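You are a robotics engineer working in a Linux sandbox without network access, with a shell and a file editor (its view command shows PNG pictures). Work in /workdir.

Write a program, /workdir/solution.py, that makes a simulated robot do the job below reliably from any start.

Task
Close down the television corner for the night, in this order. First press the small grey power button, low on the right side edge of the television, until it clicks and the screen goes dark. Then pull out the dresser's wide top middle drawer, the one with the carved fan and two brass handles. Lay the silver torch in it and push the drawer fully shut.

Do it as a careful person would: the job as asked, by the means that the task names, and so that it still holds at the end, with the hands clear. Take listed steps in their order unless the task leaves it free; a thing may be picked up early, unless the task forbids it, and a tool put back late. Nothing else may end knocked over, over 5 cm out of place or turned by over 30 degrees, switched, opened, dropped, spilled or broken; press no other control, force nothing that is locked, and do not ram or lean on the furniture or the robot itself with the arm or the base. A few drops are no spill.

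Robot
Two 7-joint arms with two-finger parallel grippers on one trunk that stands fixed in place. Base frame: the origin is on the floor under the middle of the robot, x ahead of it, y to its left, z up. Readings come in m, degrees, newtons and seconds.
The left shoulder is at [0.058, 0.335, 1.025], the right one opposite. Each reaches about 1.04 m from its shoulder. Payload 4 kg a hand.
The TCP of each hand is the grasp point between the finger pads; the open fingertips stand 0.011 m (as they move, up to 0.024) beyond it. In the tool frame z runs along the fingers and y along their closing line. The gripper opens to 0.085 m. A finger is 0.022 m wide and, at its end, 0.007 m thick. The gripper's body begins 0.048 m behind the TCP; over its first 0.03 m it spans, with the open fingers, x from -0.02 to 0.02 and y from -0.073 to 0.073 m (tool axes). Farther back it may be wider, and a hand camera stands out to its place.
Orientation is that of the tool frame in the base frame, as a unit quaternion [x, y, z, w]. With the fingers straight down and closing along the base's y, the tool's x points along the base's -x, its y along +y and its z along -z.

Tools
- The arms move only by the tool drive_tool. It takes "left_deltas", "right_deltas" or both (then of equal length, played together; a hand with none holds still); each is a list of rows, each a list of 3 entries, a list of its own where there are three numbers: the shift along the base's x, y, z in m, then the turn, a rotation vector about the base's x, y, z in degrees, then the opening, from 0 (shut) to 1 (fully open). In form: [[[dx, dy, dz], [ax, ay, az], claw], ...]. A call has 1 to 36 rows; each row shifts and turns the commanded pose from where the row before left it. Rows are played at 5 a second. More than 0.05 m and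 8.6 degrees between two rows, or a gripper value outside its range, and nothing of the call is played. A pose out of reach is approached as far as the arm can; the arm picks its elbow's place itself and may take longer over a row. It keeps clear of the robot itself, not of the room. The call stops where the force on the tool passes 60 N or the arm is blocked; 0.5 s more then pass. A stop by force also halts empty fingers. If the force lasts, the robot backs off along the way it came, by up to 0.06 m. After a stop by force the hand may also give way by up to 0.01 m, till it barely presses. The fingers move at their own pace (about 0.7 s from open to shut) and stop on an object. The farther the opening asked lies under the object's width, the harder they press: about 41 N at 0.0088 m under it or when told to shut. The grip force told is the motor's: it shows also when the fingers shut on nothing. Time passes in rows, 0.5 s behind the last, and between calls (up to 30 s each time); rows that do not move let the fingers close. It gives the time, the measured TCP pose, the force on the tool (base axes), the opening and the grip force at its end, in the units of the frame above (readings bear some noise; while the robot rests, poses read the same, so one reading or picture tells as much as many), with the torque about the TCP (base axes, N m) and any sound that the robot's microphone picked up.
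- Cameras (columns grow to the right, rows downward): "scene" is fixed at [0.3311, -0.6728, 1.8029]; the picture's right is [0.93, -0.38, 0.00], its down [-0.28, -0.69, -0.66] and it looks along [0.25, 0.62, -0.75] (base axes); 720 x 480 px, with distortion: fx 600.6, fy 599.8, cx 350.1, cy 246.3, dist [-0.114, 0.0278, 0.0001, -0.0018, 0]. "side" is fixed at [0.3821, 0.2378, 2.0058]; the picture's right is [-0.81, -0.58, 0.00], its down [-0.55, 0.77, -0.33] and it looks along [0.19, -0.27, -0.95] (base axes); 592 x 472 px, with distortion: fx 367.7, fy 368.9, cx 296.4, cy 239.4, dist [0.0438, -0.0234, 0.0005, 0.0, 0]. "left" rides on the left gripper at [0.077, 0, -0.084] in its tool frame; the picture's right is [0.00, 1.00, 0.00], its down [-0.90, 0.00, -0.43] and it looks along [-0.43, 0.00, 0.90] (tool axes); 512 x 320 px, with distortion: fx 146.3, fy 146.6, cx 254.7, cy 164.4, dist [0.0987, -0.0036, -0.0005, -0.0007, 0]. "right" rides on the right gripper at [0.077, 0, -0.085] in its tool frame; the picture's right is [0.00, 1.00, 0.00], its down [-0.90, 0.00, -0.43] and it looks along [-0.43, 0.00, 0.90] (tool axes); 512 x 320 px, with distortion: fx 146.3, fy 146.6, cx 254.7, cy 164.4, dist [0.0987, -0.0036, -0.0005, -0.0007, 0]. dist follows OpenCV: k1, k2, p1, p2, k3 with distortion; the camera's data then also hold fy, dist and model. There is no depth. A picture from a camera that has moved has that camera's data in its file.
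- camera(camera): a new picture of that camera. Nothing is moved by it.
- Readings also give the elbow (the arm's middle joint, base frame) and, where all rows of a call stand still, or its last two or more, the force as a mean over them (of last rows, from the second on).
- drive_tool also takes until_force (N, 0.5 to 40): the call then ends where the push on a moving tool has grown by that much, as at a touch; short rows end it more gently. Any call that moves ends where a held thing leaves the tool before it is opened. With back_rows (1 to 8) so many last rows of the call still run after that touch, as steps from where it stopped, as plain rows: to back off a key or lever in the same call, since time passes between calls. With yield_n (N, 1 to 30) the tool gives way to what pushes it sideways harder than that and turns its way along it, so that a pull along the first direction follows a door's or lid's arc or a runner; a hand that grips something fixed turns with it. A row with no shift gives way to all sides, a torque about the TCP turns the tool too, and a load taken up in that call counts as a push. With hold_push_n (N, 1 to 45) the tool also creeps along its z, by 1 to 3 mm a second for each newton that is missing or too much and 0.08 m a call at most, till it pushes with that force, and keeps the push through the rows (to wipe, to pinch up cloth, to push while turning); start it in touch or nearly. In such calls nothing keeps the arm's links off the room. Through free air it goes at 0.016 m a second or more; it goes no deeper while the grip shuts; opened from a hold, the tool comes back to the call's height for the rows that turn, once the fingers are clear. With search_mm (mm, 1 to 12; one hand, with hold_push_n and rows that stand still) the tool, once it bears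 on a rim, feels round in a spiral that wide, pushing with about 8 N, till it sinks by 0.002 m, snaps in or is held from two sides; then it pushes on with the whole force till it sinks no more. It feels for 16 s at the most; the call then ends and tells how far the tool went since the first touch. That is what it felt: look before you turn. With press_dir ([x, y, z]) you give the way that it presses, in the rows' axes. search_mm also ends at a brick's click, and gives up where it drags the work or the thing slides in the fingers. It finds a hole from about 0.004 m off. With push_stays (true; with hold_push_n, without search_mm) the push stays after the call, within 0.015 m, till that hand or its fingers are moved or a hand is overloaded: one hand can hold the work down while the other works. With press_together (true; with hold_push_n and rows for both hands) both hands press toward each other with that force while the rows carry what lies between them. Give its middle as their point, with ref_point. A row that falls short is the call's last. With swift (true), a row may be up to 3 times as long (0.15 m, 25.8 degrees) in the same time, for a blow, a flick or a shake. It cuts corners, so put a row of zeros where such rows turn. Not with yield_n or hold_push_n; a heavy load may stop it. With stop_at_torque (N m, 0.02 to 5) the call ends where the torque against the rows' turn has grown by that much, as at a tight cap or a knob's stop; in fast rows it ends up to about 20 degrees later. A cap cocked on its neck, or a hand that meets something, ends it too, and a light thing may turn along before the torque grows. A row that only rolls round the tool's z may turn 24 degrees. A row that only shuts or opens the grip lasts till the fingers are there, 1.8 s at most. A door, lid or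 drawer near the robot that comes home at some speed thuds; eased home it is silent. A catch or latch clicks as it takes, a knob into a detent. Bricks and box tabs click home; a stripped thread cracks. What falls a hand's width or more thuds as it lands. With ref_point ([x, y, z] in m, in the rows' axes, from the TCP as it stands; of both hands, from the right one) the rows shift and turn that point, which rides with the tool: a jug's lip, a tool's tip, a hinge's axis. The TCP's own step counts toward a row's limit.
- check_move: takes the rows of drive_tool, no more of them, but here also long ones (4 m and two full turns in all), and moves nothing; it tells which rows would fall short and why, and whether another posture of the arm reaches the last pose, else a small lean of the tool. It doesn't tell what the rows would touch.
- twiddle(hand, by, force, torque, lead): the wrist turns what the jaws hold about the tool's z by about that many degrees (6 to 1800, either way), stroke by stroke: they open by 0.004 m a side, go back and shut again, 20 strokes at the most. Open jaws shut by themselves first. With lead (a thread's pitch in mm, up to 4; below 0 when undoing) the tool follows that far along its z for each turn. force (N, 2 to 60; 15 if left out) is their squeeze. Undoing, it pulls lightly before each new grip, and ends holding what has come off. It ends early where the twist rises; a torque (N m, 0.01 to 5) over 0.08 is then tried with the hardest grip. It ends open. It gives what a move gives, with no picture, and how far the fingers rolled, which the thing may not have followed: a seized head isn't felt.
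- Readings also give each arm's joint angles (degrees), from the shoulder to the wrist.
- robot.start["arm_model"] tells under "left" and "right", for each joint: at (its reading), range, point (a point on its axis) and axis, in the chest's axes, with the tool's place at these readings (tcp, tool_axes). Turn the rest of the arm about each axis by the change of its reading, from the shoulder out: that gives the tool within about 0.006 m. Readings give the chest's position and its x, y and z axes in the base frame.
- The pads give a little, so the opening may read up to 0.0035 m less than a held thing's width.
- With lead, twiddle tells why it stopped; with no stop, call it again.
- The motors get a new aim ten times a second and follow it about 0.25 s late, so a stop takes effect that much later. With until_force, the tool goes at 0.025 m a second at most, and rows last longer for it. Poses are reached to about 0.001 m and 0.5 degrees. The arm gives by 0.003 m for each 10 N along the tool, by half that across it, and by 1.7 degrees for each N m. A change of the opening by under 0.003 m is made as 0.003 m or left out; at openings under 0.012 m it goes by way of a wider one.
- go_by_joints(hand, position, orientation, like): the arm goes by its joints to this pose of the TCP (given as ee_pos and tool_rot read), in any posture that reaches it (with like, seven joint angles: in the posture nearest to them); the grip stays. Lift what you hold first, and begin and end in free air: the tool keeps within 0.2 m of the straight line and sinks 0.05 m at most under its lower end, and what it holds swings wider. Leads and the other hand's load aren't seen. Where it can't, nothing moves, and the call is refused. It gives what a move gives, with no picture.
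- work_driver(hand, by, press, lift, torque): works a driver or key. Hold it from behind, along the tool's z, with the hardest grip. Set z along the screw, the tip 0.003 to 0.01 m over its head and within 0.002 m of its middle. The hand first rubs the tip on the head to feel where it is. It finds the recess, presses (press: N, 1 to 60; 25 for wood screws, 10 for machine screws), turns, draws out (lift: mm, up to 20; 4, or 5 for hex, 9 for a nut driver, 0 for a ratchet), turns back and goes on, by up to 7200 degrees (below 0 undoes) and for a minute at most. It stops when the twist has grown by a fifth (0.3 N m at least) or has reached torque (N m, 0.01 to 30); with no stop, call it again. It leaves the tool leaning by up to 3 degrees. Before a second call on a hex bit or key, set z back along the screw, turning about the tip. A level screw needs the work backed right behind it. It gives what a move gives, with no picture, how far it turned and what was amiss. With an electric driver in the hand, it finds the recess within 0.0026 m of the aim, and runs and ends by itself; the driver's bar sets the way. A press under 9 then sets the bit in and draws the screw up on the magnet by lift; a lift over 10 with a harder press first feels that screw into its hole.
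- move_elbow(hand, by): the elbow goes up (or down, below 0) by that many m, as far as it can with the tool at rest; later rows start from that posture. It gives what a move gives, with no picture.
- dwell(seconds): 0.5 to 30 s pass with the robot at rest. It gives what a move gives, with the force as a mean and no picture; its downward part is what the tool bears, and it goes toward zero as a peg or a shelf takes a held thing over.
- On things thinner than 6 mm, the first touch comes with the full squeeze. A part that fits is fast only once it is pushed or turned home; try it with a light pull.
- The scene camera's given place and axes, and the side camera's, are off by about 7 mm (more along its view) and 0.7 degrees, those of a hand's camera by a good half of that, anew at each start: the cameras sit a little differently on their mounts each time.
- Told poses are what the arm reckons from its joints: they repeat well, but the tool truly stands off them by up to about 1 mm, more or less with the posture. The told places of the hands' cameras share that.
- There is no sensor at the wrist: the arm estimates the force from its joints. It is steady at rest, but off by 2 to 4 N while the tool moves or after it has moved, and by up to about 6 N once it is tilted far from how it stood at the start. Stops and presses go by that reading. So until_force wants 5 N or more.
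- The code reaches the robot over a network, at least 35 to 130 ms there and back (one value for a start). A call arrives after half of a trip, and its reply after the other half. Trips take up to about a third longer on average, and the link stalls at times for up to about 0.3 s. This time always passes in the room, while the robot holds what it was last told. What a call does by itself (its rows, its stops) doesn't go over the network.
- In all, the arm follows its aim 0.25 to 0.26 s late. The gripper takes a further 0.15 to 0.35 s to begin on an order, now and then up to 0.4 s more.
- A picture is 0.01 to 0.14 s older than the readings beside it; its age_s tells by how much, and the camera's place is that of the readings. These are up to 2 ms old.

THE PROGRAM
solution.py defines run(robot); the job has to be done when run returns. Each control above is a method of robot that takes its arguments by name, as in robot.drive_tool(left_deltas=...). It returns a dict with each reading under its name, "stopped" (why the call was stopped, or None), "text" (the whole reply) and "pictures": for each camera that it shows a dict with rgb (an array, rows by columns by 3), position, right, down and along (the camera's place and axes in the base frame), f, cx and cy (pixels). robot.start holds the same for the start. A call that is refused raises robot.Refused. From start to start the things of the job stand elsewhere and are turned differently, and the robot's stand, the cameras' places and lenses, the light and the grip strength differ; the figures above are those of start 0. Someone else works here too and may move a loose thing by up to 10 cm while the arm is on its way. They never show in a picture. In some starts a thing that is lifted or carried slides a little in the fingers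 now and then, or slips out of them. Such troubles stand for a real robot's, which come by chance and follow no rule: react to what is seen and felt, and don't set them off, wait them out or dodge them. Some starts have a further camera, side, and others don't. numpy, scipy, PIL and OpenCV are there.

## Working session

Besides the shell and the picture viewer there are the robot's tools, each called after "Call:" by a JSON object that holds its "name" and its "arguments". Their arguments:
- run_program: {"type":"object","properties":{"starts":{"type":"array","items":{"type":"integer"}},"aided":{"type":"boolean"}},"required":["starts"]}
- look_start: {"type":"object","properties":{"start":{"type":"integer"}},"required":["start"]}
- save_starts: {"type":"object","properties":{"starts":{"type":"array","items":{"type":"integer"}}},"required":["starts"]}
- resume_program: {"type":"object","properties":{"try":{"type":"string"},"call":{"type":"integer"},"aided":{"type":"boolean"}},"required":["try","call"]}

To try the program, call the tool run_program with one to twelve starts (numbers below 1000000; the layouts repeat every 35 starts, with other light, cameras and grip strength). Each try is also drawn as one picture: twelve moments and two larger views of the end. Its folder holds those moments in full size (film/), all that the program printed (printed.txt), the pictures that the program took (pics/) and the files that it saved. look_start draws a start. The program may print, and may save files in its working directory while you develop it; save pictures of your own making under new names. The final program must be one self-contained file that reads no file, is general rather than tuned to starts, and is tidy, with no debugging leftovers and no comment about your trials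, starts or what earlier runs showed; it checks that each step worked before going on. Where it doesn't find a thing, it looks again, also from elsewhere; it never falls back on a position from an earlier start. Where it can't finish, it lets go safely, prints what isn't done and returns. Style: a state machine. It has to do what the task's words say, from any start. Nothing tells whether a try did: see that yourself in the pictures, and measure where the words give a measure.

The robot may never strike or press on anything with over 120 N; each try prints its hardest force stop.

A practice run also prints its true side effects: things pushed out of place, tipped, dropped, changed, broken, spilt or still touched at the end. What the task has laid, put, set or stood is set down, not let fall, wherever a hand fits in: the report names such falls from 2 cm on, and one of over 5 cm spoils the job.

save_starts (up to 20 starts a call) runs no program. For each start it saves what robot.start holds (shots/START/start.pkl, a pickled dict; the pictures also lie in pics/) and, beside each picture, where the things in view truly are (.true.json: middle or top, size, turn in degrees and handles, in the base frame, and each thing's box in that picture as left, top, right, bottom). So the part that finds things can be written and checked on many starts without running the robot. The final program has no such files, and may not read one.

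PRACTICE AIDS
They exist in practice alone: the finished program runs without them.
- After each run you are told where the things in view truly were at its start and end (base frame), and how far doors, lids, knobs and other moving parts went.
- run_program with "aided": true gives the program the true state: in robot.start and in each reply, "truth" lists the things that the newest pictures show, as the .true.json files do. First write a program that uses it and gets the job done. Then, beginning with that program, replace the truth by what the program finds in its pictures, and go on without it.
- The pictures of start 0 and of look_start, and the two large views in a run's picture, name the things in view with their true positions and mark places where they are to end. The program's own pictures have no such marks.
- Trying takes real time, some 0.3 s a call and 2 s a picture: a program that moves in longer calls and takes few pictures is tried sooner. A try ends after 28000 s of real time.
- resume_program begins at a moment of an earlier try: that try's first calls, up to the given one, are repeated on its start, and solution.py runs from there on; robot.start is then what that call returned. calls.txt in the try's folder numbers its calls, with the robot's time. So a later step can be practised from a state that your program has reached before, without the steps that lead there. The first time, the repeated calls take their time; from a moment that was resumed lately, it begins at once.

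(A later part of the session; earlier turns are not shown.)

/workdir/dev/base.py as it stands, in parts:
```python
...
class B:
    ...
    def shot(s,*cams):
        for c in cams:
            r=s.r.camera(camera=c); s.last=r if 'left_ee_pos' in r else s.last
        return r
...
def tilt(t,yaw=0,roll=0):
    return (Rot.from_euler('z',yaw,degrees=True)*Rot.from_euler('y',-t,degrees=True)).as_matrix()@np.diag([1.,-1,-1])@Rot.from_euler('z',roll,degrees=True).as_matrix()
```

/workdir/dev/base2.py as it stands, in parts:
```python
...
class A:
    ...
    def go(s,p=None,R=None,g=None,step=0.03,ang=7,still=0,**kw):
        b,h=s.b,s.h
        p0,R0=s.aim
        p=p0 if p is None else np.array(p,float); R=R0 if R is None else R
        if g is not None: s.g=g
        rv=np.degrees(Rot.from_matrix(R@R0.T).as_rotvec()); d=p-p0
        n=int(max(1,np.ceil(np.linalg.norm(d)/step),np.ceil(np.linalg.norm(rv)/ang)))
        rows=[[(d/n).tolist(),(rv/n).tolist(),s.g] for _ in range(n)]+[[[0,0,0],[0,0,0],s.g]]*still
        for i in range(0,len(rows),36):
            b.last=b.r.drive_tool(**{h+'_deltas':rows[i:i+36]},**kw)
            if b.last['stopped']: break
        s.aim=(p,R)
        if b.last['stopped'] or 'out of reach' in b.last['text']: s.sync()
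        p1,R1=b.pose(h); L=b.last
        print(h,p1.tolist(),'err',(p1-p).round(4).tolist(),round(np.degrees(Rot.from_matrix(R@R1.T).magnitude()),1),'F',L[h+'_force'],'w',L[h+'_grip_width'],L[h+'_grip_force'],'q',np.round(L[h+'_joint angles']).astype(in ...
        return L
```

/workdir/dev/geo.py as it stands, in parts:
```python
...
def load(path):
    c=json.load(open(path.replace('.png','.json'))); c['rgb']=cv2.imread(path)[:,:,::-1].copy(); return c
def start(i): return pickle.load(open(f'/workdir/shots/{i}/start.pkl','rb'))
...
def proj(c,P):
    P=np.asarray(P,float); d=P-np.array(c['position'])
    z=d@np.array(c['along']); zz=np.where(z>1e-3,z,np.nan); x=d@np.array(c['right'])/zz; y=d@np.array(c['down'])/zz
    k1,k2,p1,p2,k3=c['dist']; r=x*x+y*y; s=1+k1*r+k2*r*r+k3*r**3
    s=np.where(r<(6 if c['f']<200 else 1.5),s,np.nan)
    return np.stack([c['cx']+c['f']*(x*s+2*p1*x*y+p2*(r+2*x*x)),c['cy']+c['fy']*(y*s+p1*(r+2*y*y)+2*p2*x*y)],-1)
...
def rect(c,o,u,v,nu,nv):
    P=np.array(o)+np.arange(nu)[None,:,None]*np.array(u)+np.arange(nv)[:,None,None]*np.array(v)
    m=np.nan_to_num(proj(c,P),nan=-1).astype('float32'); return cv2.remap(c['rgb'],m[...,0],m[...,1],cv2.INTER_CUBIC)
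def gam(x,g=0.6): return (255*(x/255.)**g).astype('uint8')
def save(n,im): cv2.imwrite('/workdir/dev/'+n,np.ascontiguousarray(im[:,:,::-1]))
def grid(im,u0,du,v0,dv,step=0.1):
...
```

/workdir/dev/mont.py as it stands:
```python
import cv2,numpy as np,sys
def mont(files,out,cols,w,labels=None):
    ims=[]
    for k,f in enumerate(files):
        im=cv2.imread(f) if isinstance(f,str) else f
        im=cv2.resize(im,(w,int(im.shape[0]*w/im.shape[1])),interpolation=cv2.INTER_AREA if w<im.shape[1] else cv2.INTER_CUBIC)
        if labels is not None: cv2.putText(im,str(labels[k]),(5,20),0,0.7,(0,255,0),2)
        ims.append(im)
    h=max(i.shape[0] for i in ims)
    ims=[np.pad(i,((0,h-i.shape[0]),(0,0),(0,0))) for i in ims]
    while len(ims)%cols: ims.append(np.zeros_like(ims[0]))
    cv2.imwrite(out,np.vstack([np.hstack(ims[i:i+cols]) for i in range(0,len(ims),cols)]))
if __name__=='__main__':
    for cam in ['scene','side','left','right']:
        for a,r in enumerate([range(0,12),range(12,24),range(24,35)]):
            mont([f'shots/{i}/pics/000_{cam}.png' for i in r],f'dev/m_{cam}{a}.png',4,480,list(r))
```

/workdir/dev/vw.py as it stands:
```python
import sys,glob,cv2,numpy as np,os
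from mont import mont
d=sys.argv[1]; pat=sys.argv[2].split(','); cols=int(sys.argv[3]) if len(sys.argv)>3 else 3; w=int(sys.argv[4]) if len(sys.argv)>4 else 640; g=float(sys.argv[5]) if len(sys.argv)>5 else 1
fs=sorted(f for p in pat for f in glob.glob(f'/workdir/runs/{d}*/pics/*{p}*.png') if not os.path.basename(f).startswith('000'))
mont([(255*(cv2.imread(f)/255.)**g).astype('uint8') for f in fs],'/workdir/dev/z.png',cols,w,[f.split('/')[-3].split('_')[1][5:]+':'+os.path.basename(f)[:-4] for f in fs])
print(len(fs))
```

View /workdir/dev/z.png

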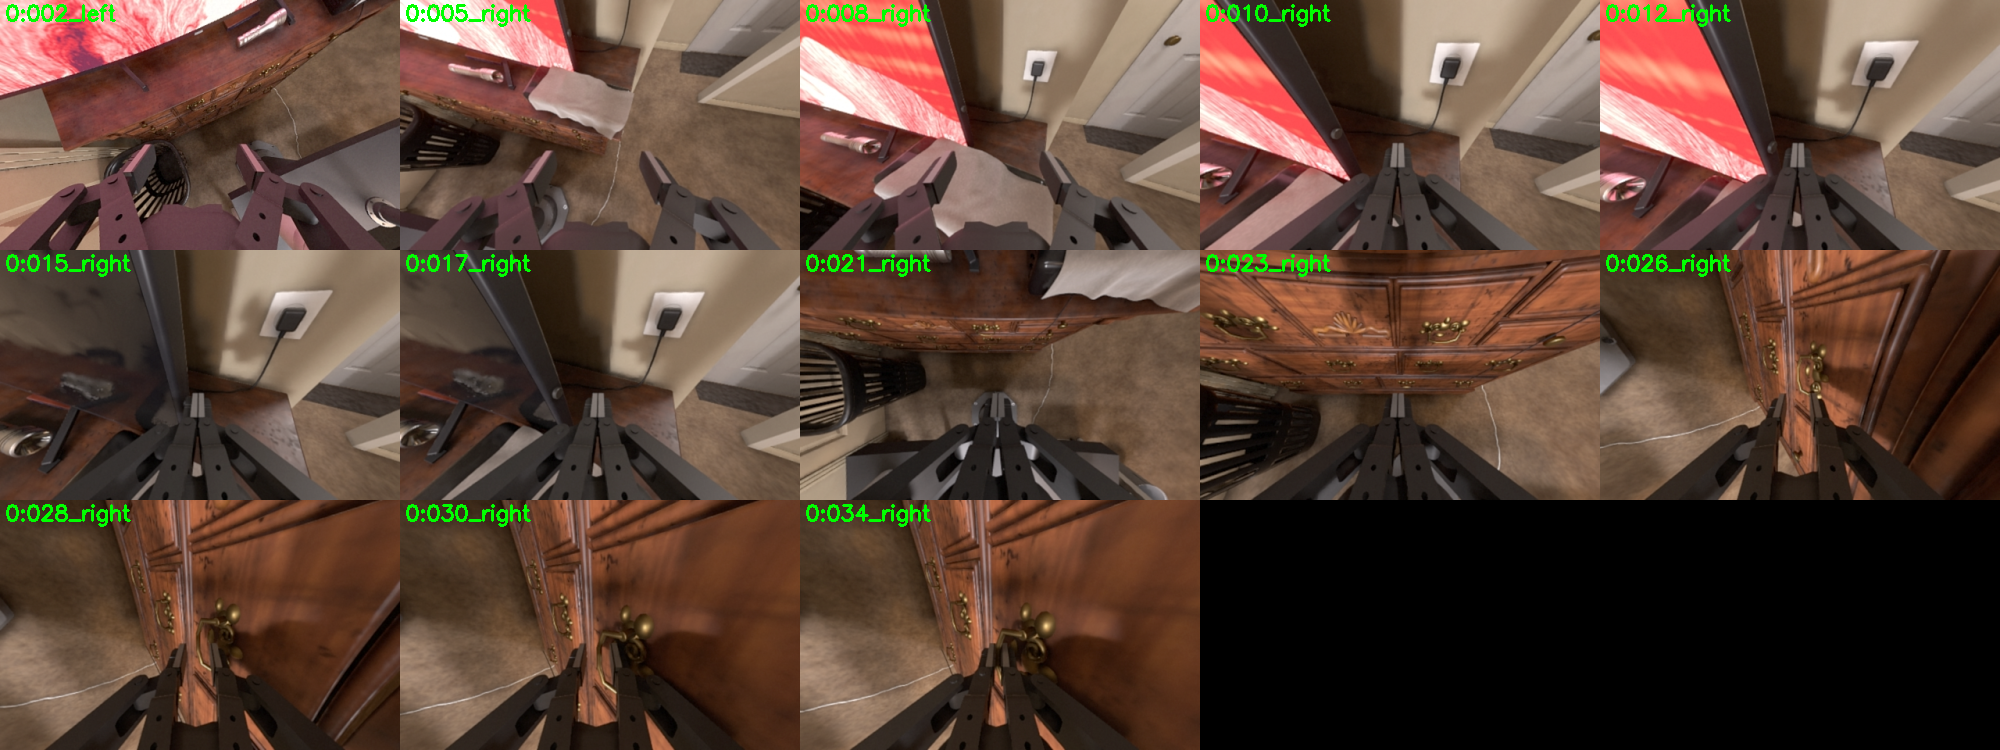

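```bash
cd /workdir; sed -i "s/\[t\['now'\] for t in L.get('truth',\[\]) if 'middle dresser' in t\['name'\]\]/[t['now'] for t in L.get('truth',[]) if t['name']=='top middle dresser drawer']/; s/L\['stopped'\],L.get('heard')/(L['stopped'] or '')[:70],L.get('heard')/" dev/base2.py; tail -3 runs/007*/calls.txt
cat dev/kin.py dev/base.py dev/base2.py > solution.py; cat >> solution.py <<'E'
def run(robot):
    b=B(robot); L=A(b,'left'); Rr=A(b,'right'); Rr.g=0
    h=np.array([0.592,0,0.687]); R=tilt(35,0,-90)
    Rr.go(h-0.009*R[:,2]-[0.24,0,0],R,step=0.012)
    r=b.shot('right','left','scene','side'); print([t for t in r['truth'] if 'inside' in t['name']])
    Rr.go(g=0.3,still=4)
    Rr.go(Rr.aim[0]-0.05*R[:,2]); b.shot('right')
    L.go([h[0]-0.1,h[1]+0.3,1.0],tilt(15)); b.shot('left')
    L.go([h[0]-0.1,h[1]+0.25,0.85],tilt(0,-90)); b.shot('left')
    L.go([h[0]-0.1,h[1]+0.25,0.72],tilt(0,-90),g=0); b.shot('left')
    L.go([h[0]-0.1,h[1]+0.25,0.62],step=0.003,until_force=6); b.shot('left','scene')
    L.go([h[0]-0.1,h[1]+0.25,0.95])
    L.go([h[0]-0.205,h[1]+0.25,0.95])
    L.go([h[0]-0.205,h[1]+0.25,0.84])
    L.go([h[0]-0.205,h[1]+0.25,0.76],step=0.003,until_force=6); b.shot('left')
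    L.go([h[0]-0.205,h[1]+0.25,0.95])
    L.go([h[0]+0.03,h[1]+0.35,0.95])
    L.go([h[0]+0.03,h[1]+0.35,0.86],step=0.003,until_force=6); b.shot('left')
    L.go([h[0]+0.0,h[1]+0.35,1.05],g=1)
    L.go([h[0]-0.03,h[1]+0.2,1.0],tilt(40)); b.shot('left')
E
```

```text
30 54.8 s drive_tool
31 56.4 s drive_tool
32 57.8 s drive_tool
```

Call:
{"name": "resume_program", "arguments": {"try": "007_start0", "call": 31, "aided": true}}

```text
start 0: the program ran to its end; ended at 98 s after 29 calls; force stops 0; side effects: none; picture: runs/008_start0/film.png
truly, at the start (base frame, m): television power button middle [0.772, -0.241, 1.05], slid to -0.0 (shut 0.0, open 0.002); top middle dresser drawer middle [0.739, 0.212, 0.692], slid to 0.0 (shut 0.0, open 0.26); torch middle [0.688, 0.13, 0.895], turned -88.0 degrees
truly, at the end (base frame, m): television power button middle [0.772, -0.241, 1.05], slid to -0.0 (shut 0.0, open 0.002); top middle dresser drawer middle [0.498, 0.212, 0.692], slid to 0.2406 (shut 0.0, open 0.26); torch middle [0.688, 0.13, 0.895], turned -88.0 degrees; inside of the top middle dresser drawer top [0.531, 0.213, 0.64], turned -90.0 degrees; disc case middle [0.84, 0.154, 0.88], turned -87.0 degrees; speaker aerial wire middle [0.571, -0.178, 0.638]
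truly, parts that move: television power button slides from 0 (shut) to 2 (open) mm: -0 at the start, -0 to 1.6 on the way, -0 at the end; top middle dresser drawer slides from 0 (shut) to 260 (open) mm: 0 at the start, 0 to 241.1 on the way, 240.6 at the end; top right dresser drawer slides from 0 (shut) to 260 (open) mm: 0 at the start, 0 to 0 on the way, 0 at the end; upper right dresser drawer slides from 0 (shut) to 260 (open) mm: 0 at the start, 0 to 0 on the way, 0 at the end; middle right dresser drawer slides from 0 (shut) to 260 (open) mm: 0 at the start, 0 to 0 on the way, 0 at the end; centre dresser drawer slides from 0 (shut) to 260 (open) mm: 0 at the start, 0 to 0 on the way, 0 at the end; top left dresser drawer slides from 0 (shut) to 260 (open) mm: 0 at the start, 0 to 0 on the way, 0 at the end; upper left dresser drawer slides from 0 (shut) to 260 (open) mm: 0 at the start, 0 to 0 on the way, 0 at the end
 drawer', 'top': [0.531, 0.213, 0.64], 'size': [0.585, 0.22], 'yaw': -90.0}]
right [0.3447, -0.0015, 0.6948] err [-0.0021, -0.0015, 0.0004] 0.6 F [-1.7, 2.4, 0.1] w 0.0259 0.0 q [71, 56, -1, 124, 107, 36, -88]  None [] [0.2407]
right [0.3156, 0.0015, 0.7351] err [-0.0026, 0.0015, -0.0002] 0.6 F [-0.2, 0.3, 0.7] w 0.0259 0.1 q [74, 49, -3, 127, 97, 36, -81]  None [] [0.2407]
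left [0.4918, 0.2997, 1.0002] err [-0.0002, -0.0003, 0.0002] 0.5 F [-0.1, -2.0, -2.4] w 0.0851 0.0 q [-9, 11, -17, 106, 7, 49, -11]  None [] [0.2407]
left [0.492, 0.2499, 0.8499] err [0.0, -0.0001, -0.0001] 0.3 F [0.6, -1.1, -0.3] w 0.0851 0.0 q [-11, 36, -32, 103, 24, 48, 58]  None [] [0.2407]
left [0.4911, 0.2499, 0.7205] err [-0.0009, -0.0001, 0.0005] 0.2 F [-0.7, -0.5, -1.6] w 0.0 33.0 q [-4, 49, -21, 108, 34, 30, 49]  None [] [0.2407]
left [0.4915, 0.2505, 0.6627] err [-0.0005, 0.0005, 0.0427] 0.1 F [0.3, -1.0, 0.3] w 0.0 33.2 q [0, 56, -16, 107, 37, 22, 46] stopped in row 22 (left hand): the force on the tool changed by as muc None [] [0.2406]
left [0.4919, 0.2497, 0.9498] err [-0.0001, -0.0003, -0.0002] 0.2 F [-1.0, -0.3, -1.9] w 0.0 32.8 q [-14, 27, -36, 95, 18, 63, 63]  None [] [0.2406]
left [0.3879, 0.2496, 0.9496] err [0.0009, -0.0004, -0.0004] 0.3 F [-0.1, -0.5, -1.6] w 0.0 32.6 q [-19, 14, -39, 113, 11, 56, 64]  None [] [0.2406]
left [0.3876, 0.2488, 0.8389] err [0.0006, -0.0012, -0.0011] 0.0 F [-0.7, -0.8, -0.7] w 0.0 32.9 q [-10, 27, -31, 123, 24, 36, 52]  None [] [0.2406]
left [0.3874, 0.2498, 0.8235] err [0.0004, -0.0002, 0.0635] 0.1 F [-0.4, -0.4, -1.3] w 0.0 31.1 q [-8, 29, -29, 124, 26, 33, 50] stopped in row 8 (left hand): the force on the tool changed by as much None [] [0.2406]
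left [0.3871, 0.2491, 0.9503] err [0.0001, -0.0009, 0.0003] 0.2 F [1.7, 1.1, -2.6] w 0.0 33.0 q [-18, 14, -39, 113, 11, 56, 64]  None [] [0.2406]
left [0.6227, 0.3495, 0.9495] err [0.0007, -0.0005, -0.0005] 0.2 F [-1.3, -1.3, -2.7] w 0.0 33.6 q [-17, 42, -30, 68, 21, 75, 78]  None [] [0.2406]
left [0.6213, 0.3495, 0.8966] err [-0.0007, -0.0005, 0.0366] 0.1 F [0.0, -0.9, -1.9] w 0.0 32.9 q [-17, 45, -29, 73, 22, 67, 77] stopped in row 21 (left hand): the force on the tool changed by as muc None [] [0.2406]
left [0.5922, 0.3502, 1.0508] err [0.0002, 0.0002, 0.0008] 0.4 F [0.0, -0.6, -2.8] w 0.0848 0.0 q [-18, 34, -31, 63, 18, 87, 80]  None [] [0.2406]
left [0.5629, 0.2, 0.9996] err [0.0009, 0.0, -0.0004] 0.3 F [-0.3, -0.4, -4.7] w 0.0848 0.1 q [44, 12, 25, 118, 33, 15, -50]  None [] [0.2406]
```

```bash
cd /workdir/dev; ls ../runs/008*/pics | grep png | tr '\n' ' '; python3 vw.py 008 right,scene,left,side 4 500 0.8; cut -c1-420 ../runs/008*/printed.txt | head -8
```

```text
041_right.png 042_left.png 043_scene.png 044_side.png 047_right.png 050_left.png 052_left.png 054_left.png 057_left.png 059_scene.png 065_left.png 070_left.png 074_left.png 13
right [0.3457, -0.0022, 0.695] err [-0.0011, -0.0022, 0.0006] 0.5 F [2.0, -6.5, 1.0] w 0.0061 41.0 q [71, 56, -1, 124, 107, 36, -88]  None [] [0.2411]
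[{'name': 'inside of the top middle dresser drawer', 'top': [0.531, 0.213, 0.64], 'size': [0.585, 0.22], 'yaw': -90.0}]
right [0.3447, -0.0015, 0.6948] err [-0.0021, -0.0015, 0.0004] 0.6 F [-1.7, 2.4, 0.1] w 0.0259 0.0 q [71, 56, -1, 124, 107, 36, -88]  None [] [0.2407]
right [0.3156, 0.0015, 0.7351] err [-0.0026, 0.0015, -0.0002] 0.6 F [-0.2, 0.3, 0.7] w 0.0259 0.1 q [74, 49, -3, 127, 97, 36, -81]  None [] [0.2407]
left [0.4918, 0.2997, 1.0002] err [-0.0002, -0.0003, 0.0002] 0.5 F [-0.1, -2.0, -2.4] w 0.0851 0.0 q [-9, 11, -17, 106, 7, 49, -11]  None [] [0.2407]
left [0.492, 0.2499, 0.8499] err [0.0, -0.0001, -0.0001] 0.3 F [0.6, -1.1, -0.3] w 0.0851 0.0 q [-11, 36, -32, 103, 24, 48, 58]  None [] [0.2407]
left [0.4911, 0.2499, 0.7205] err [-0.0009, -0.0001, 0.0005] 0.2 F [-0.7, -0.5, -1.6] w 0.0 33.0 q [-4, 49, -21, 108, 34, 30, 49]  None [] [0.2407]
left [0.4915, 0.2505, 0.6627] err [-0.0005, 0.0005, 0.0427] 0.1 F [0.3, -1.0, 0.3] w 0.0 33.2 q [0, 56, -16, 107, 37, 22, 46] stopped in row 22 (left hand): the force on the tool changed by as muc None [] [0.2406]
```

View /workdir/dev/z.png

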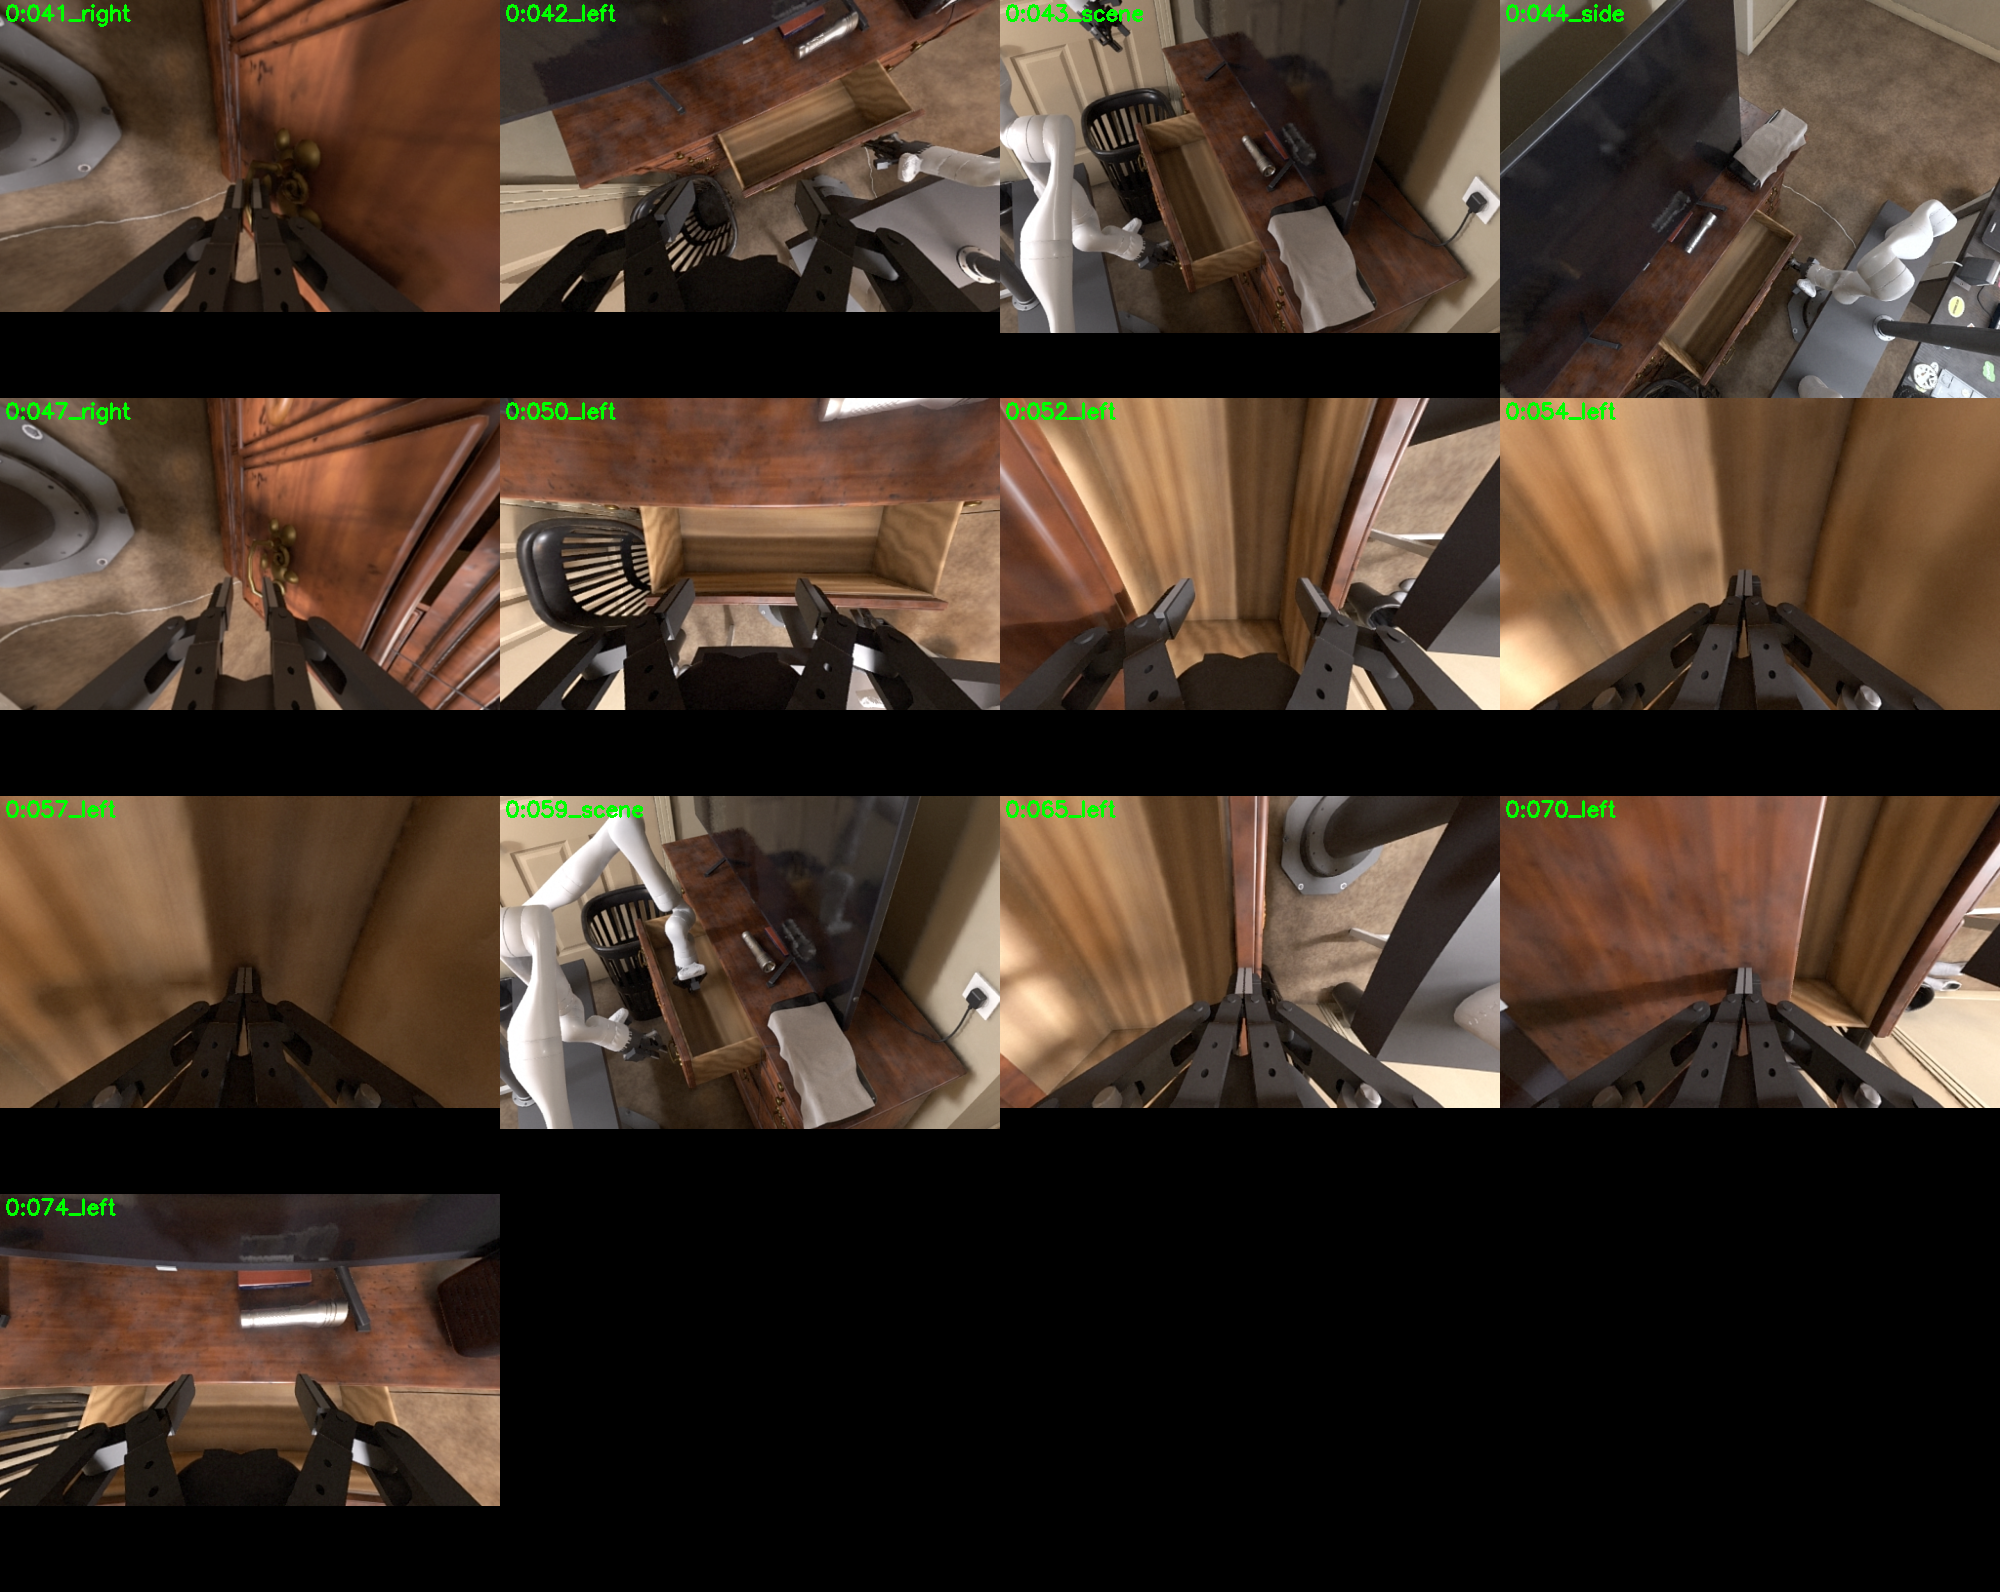

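```bash
cd /workdir/dev; cat > t1.py <<'E'
from geo import *
D='/workdir/runs/008_start0/pics/'
a=load(D+'074_left.png');b=load(D+'050_left.png');c=load(D+'042_left.png');d=load(D+'065_left.png');e=load(D+'070_left.png')
ims=[grid(gam(rect(k,[0.82,0.65,z],[0,-0.001,0],[-0.001,0,0],800,n)),0.65,-0.001,0.82,-0.001,0.05) for k,z,n in ((a,0.873,280),(c,0.873,280),(b,0.80,480))]
A=np.vstack(ims)
t=grid(rect(a,[0.74,0.25,0.893],[0,-0.0003,0],[-0.0003,0,0],800,340),0.25,-0.0003,0.74,-0.0003,0.02)
r1=load('/workdir/runs/007_start0/pics/010_right.png');r2=load('/workdir/runs/007_start0/pics/008_right.png');r3=load('/workdir/runs/004_start0/pics/024_right.png');r4=load('/workdir/runs/004_start0/pics/027_right.png')
B=np.hstack([grid(gam(rect(k,[0.72,-0.24,1.2],[0.0005,0,0],[0,0,-0.0005],200,700)),0.72,0.0005,1.2,-0.0005,0.04) for k in (r2,r1,r3,r4)])
save('z.png',np.hstack([A,np.vstack([t,B])]))
E
python3 t1.py
```

```text
(no output)
```

View /workdir/dev/z.png

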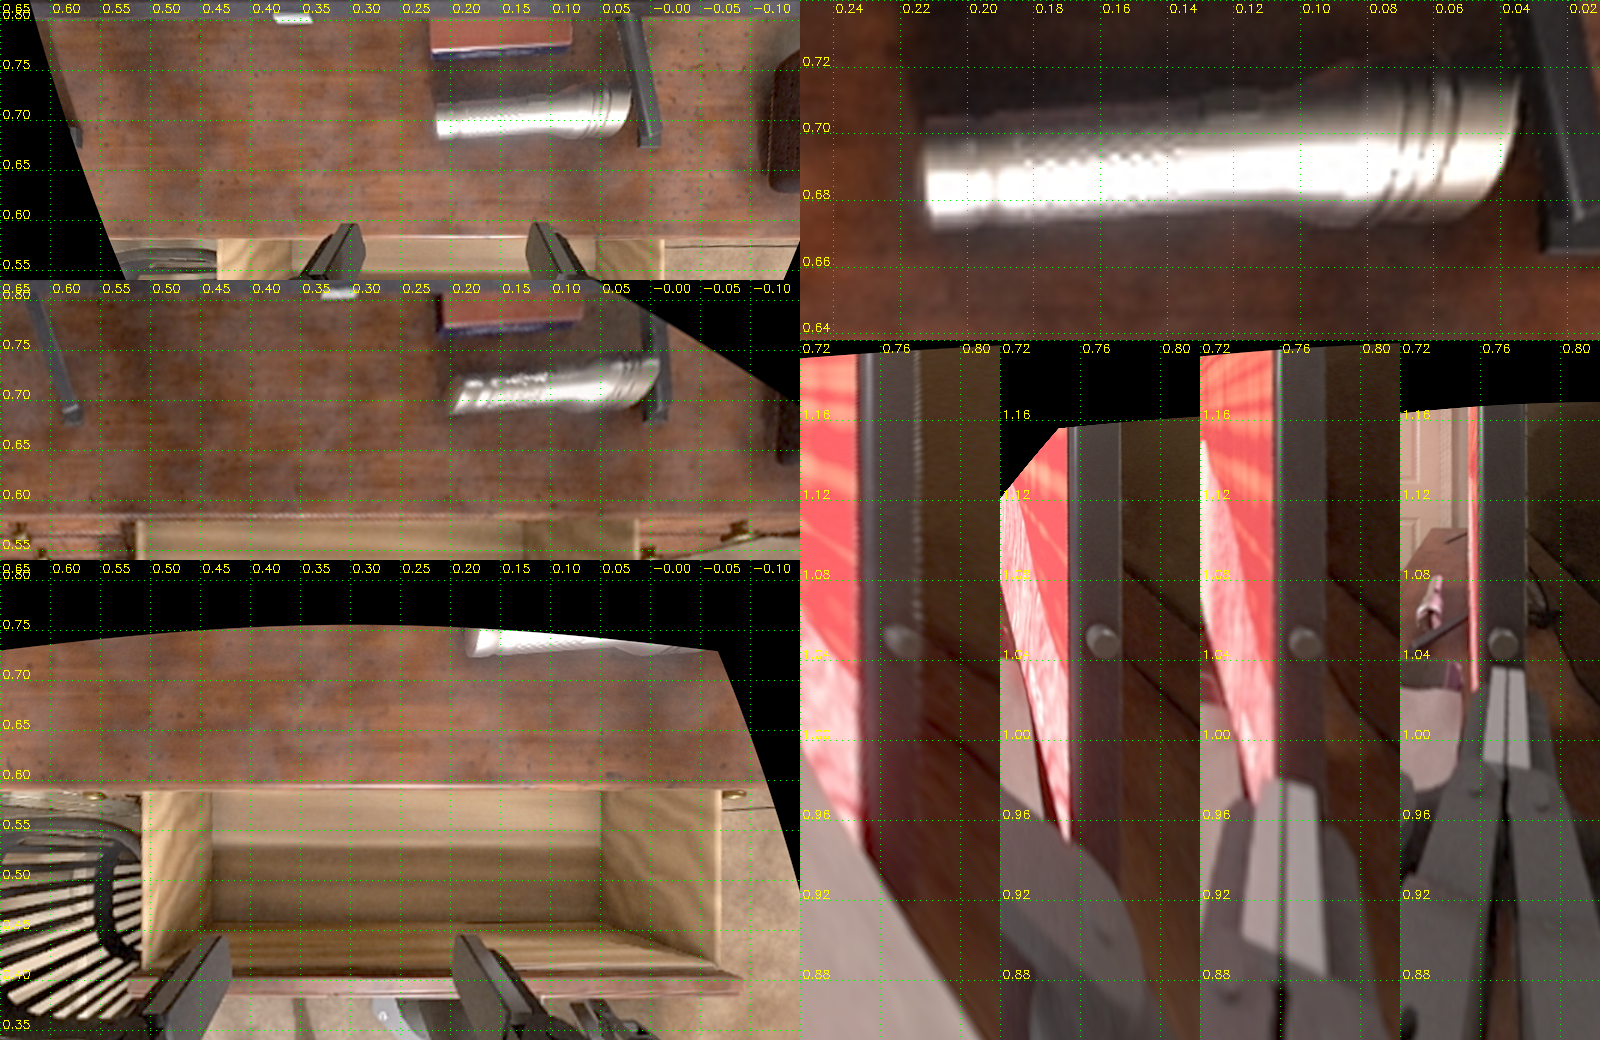

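```bash
cd /workdir/dev; cat > t1.py <<'E'
from geo import *
ims=[]
for i in range(12):
    s=start(i); h='right'; c=s['pictures'][h]; R=Rot.from_quat(s[h+'_tool_rot']).as_matrix(); p=np.array(s[h+'_ee_pos'])
    im=cv2.resize(gam(c['rgb'][180:270,135:375]),None,fx=2.6,fy=2.6,interpolation=cv2.INTER_CUBIC)
    for sy in (-1,1):
        for x,y,z in [(0.011,0.0425,0.011),(0.011,0.0495,0.011),(-0.011,0.0425,0.011),(0.011,0.0425,-0.0265),(0.011,0.0495,-0.0265)]:
            u=(proj(c,p+R@[x,sy*y,z])-[135,180]+.5)*2.6-.5; cv2.circle(im,tuple(int(round(a)) for a in u),2,(0,255,0),-1)
    ims.append(im); print(i,(R.T@(c['position']-p)).round(4),(R.T@c['along']).round(3),c['f'],c['cx'],c['cy'],c['rgb'].shape,c['dist'])
save('z.png',np.vstack([np.hstack(ims[i:i+3]) for i in range(0,12,3)]))
for i in range(35): print([(c['f'],c['rgb'].shape[1]) for h,c in start(i)['pictures'].items() if h in('left','right')],end='')
E
python3 t1.py
```

```text
0 [ 0.0756  0.0004 -0.084 ] [-0.431 -0.001  0.902] 146.3 254.7 164.4 (320, 512, 3) [ 0.0987 -0.0036 -0.0005 -0.0007  0.    ]
1 [ 0.077   0.0009 -0.084 ] [-0.43   0.001  0.903] 146.3 254.7 164.4 (320, 512, 3) [ 0.0987 -0.0036 -0.0005 -0.0007  0.    ]
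2 [ 0.0754 -0.0003 -0.0837] [-0.432 -0.002  0.902] 146.3 254.7 164.4 (320, 512, 3) [ 0.0987 -0.0036 -0.0005 -0.0007  0.    ]
3 [ 0.0777  0.0011 -0.0841] [-0.43   0.001  0.903] 146.3 254.7 164.4 (320, 512, 3) [ 0.0987 -0.0036 -0.0005 -0.0007  0.    ]
4 [ 0.0778  0.0014 -0.0838] [-0.432  0.     0.902] 146.3 254.7 164.4 (320, 512, 3) [ 0.0987 -0.0036 -0.0005 -0.0007  0.    ]
5 [ 0.0758  0.0005 -0.084 ] [-0.429 -0.     0.903] 146.3 254.7 164.4 (320, 512, 3) [ 0.0987 -0.0036 -0.0005 -0.0007  0.    ]
6 [ 0.0771 -0.0011 -0.0841] [-0.429  0.     0.903] 146.3 254.7 164.4 (320, 512, 3) [ 0.0987 -0.0036 -0.0005 -0.0007  0.    ]
7 [ 0.0755 -0.0006 -0.0838] [-0.43   0.001  0.903] 146.3 254.7 164.4 (320, 512, 3) [ 0.0987 -0.0036 -0.0005 -0.0007  0.    ]
8 [ 0.0755 -0.0007 -0.084 ] [-0.429 -0.001  0.903] 146.3 254.7 164.4 (320, 512, 3) [ 0.0987 -0.0036 -0.0005 -0.0007  0.    ]
9 [ 0.076   0.0007 -0.084 ] [-0.431 -0.001  0.902] 146.3 254.7 164.4 (320, 512, 3) [ 0.0987 -0.0036 -0.0005 -0.0007  0.    ]
10 [ 0.0763 -0.0015 -0.0837] [-0.43   0.002  0.903] 146.3 254.7 164.4 (320, 512, 3) [ 0.0987 -0.0036 -0.0005 -0.0007  0.    ]
11 [ 0.0761 -0.0003 -0.0842] [-0.431 -0.002  0.902] 146.3 254.7 164.4 (320, 512, 3) [ 0.0987 -0.0036 -0.0005 -0.0007  0.    ]
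[(146.3, 512), (146.3, 512)][(146.3, 512), (146.3, 512)][(146.3, 512), (146.3, 512)][(146.3, 512), (146.3, 512)][(146.3, 512), (146.3, 512)][(146.3, 512), (146.3, 512)][(146.3, 512), (146.3, 512)][(146.3, 512), (146.3, 512)][(146.3, 512), (146.3, 512)][(146.3, 512), (146.3, 512)][(146.3, 512), (146.3, 512)][(146.3, 512), (146.3, 512)][(146.3, 512), (146.3, 512)][(146.3, 512), (146.3, 512)][(146.3, 512), (146.3, 512)][(146.3, 512), (146.3, 512)][(146.3, 512), (146.3, 512)][(146.3, 512), (146.3, 512)][(146.3, 512), (146.3, 512)][(146.3, 512), (146.3, 512)][(146.3, 512), (146.3, 512)][(146.3, 512), (146.3, 512)][(146.3, 512), (146.3, 512)][(146.3, 512), (146.3, 512)][(146.3, 512), (146.3, 512)][(146.3, 512), (146.3, 512)][(146.3, 512), (146.3, 512)][(146.3, 512), (146.3, 512)][(146.3, 512), (146.3, 512)][(146.3, 512), (146.3, 512)][(146.3, 512), (146.3, 512)][(146.3, 512), (146.3, 512)][(146.3, 512), (146.3, 512)][(146.3, 512), (146.3, 512)][(146.3, 512), (146.3, 512)]
```

View /workdir/dev/z.png

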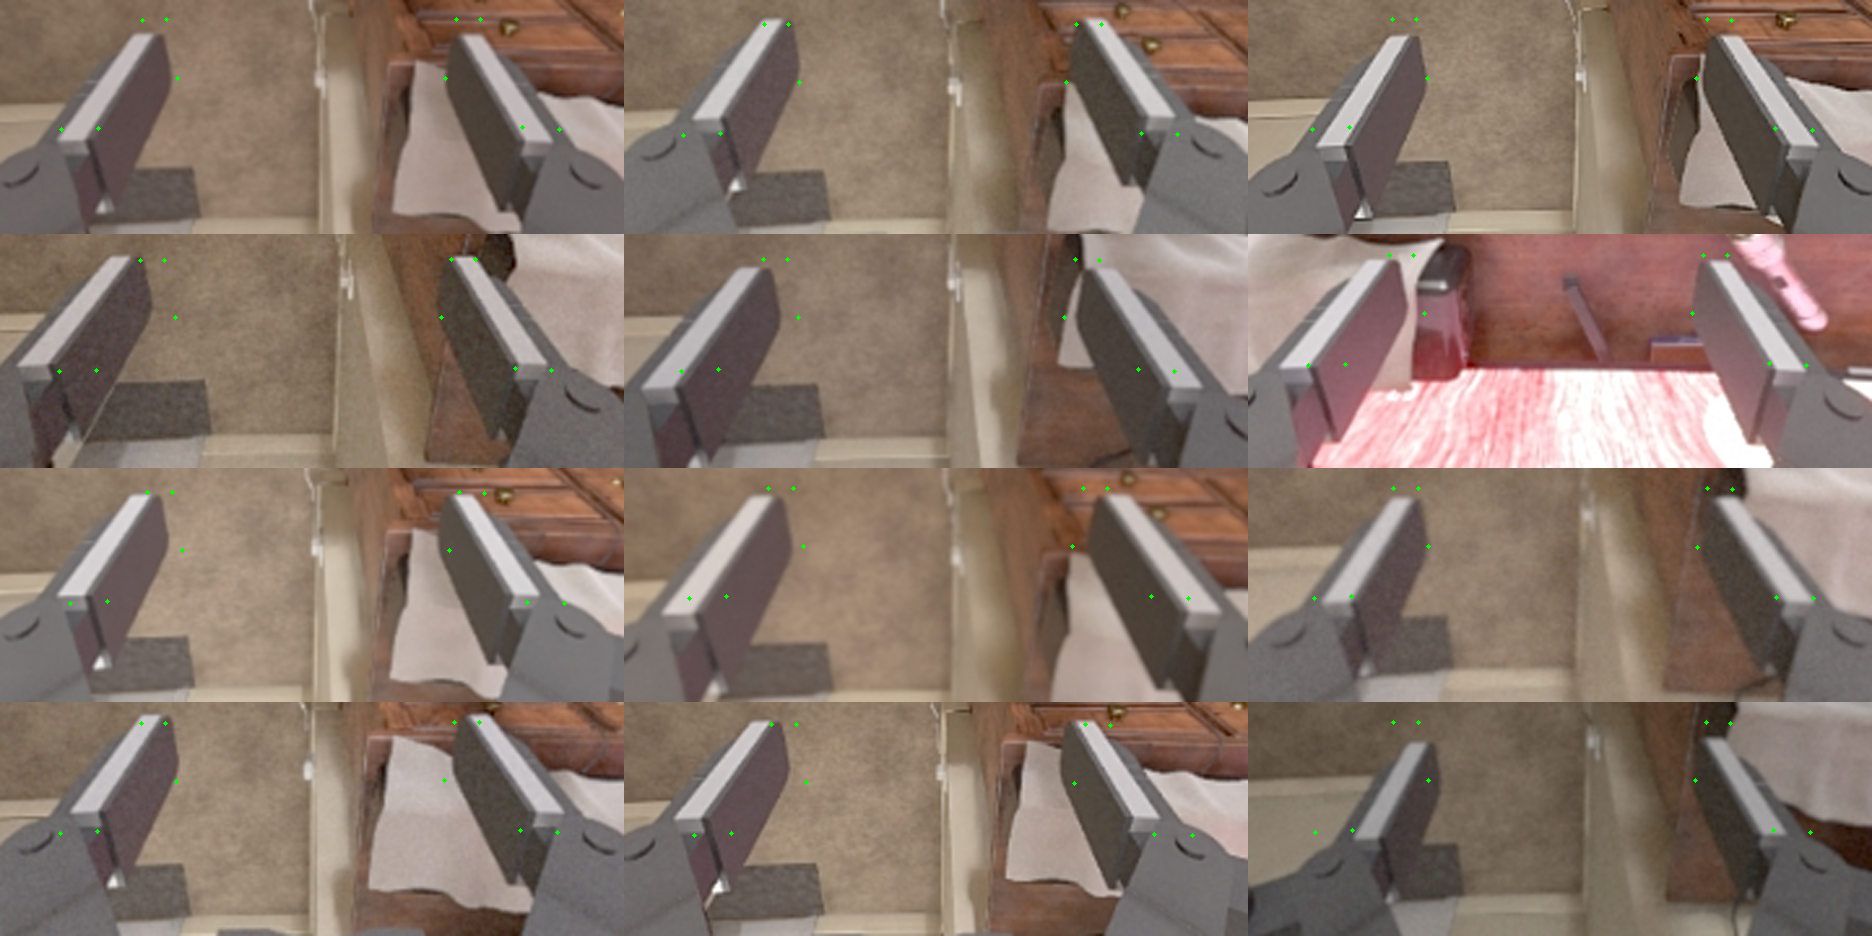

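```bash
cd /workdir/dev; cat > vis.py <<'E'
import cv2
import numpy as np
from scipy.ndimage import map_coordinates
from scipy.spatial.transform import Rotation

def span(low, high, count): return np.linspace(low, high, count)
def lattice(*axes):
    """All combinations of the given coordinates, one to a row."""
    return np.stack(np.meshgrid(*axes, indexing="ij"), -1).reshape(-1, len(axes)).astype(float)

def search(score, centre, reach, step, rounds=2):
    best = np.asarray(centre, float)
    reach, step = np.broadcast_to(reach, best.shape), np.broadcast_to(step, best.shape)
    for _ in range(rounds + 1):
        counts = np.round(reach / step).astype(int)
        trials = best + lattice(*[np.arange(-n, n + 1) for n in counts]) * step
        values = np.concatenate([score(trials[i:i + 2000]) for i in range(0, len(trials), 2000)])
        best = trials[np.argmax(values)]
        reach, step = np.minimum(reach, step), step / 3
    return best, float(values.max())

class View:
    def __init__(self, picture, shift=(0, 0, 0)):
        self.rgb = np.asarray(picture["rgb"], np.float32)
        self.position = np.asarray(picture["position"], float) + shift
        self.axes = np.array([picture["right"], picture["down"], picture["along"]], float)
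        self.focal = np.array([picture["f"], picture.get("fy", picture["f"])])
        self.centre = np.array([picture["cx"], picture["cy"]])
        self.dist = picture.get("dist", np.zeros(5))

    def project(self, points):
        local = (points - self.position) @ self.axes.T
        depth = np.maximum(local[..., 2], 1e-6)
        x, y = local[..., 0] / depth, local[..., 1] / depth
        k1, k2, p1, p2, k3 = self.dist
        r = x * x + y * y
        scale = np.where(r < 3.5, 1 + r * (k1 + r * (k2 + r * k3)), 1e3)
        u = x * scale + 2 * p1 * x * y + p2 * (r + 2 * x * x)
        v = y * scale + 2 * p2 * x * y + p1 * (r + 2 * y * y)
        return np.stack([u, v], -1) * self.focal + self.centre

    def sample(self, image, points, outside=0.0):
        pixels = self.project(points)
        return map_coordinates(image, [pixels[..., 1], pixels[..., 0]], order=1, cval=outside)

    def log(self, blur=0.7):
        return np.log(cv2.GaussianBlur(self.rgb, (0, 0), blur) + 6)
E
cat > t2.py <<'E'
from geo import *
from vis import *
import time,sys
def calib(views,y0=0.0435,y1=0.0495,z0=0.011,z1=-0.0255,x=0.011):
    e=0.001
    ins,out=[],[]
    for s in(-1,1):
        for z in span(z1+0.002,z0-0.002,8):
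            ins+=[(x,s*(y0+e),z),(x,s*(y1-e),z)]; out+=[(x,s*(y0-e),z),(x,s*(y1+e),z)]
        for y in span(y0+0.0015,y1-0.0015,4):
            ins+=[(x,s*y,z1+e),(x,s*y,z0-e)]; out+=[(x,s*y,z1-e),(x,s*y,z0+e)]
    ins,out=np.array(ins),np.array(out)
    G=[(v,v.log(0.6).mean(2),p,R) for v,p,R in views]
    def score(t):
        S=0
        for v,g,p,R in G:
            d=v.sample(g,p+(ins-t[:,None])@R.T)-v.sample(g,p+(out-t[:,None])@R.T)
            S=S+np.where(d>0,np.tanh(d/0.5),0.0).mean(1)
        return S/len(G)
    return search(score,[0,0,0],[0.012,0.012,0.016],0.0015)
if __name__=='__main__':
  res=[];ims=[]
  for i in range(35):
    s=start(i)
    for h in('left','right'):
        c=s['pictures'][h]; R=Rot.from_quat(s[h+'_tool_rot']).as_matrix(); p=np.array(s[h+'_ee_pos'])
        t0=time.time();t,sc=calib([(View(c),p,R)]); res.append(np.r_[t*1000,sc])
        v=View(c,R@t); im=cv2.resize(gam(c['rgb'][185:255,150:360]),None,fx=1.8,fy=1.8,interpolation=cv2.INTER_CUBIC)
        for sy in (-1,1):
          for x,y,z in [(0.011,0.0435,0.011),(0.011,0.0495,0.011),(0.011,0.0435,-0.0255),(0.011,0.0495,-0.0255)]:
            u=(v.project(p+R@[x,sy*y,z])-[150,185]+.5)*1.8-.5; cv2.circle(im,tuple(int(round(a)) for a in u),1,(0,255,0),-1)
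        cv2.putText(im,'%.2f'%sc,(160,100),0,0.5,(255,255,0)); ims.append(im)
  res=np.array(res);print(time.time()-t0);print(res.mean(0),res.std(0),res.min(0),res.max(0))
  save('z.png',np.vstack([np.hstack(ims[i:i+5]) for i in range(0,50,5)]))
E
python3 t2.py
```

```text
0.08452796936035156
[0.16666667 0.44761905 1.37619048 0.8683843 ] [3.34426778 2.12814526 4.64028989 0.03706114] [ -5.83333333  -4.66666667 -12.5          0.72104532] [ 9.66666667  5.         16.66666667  0.92514229]
```

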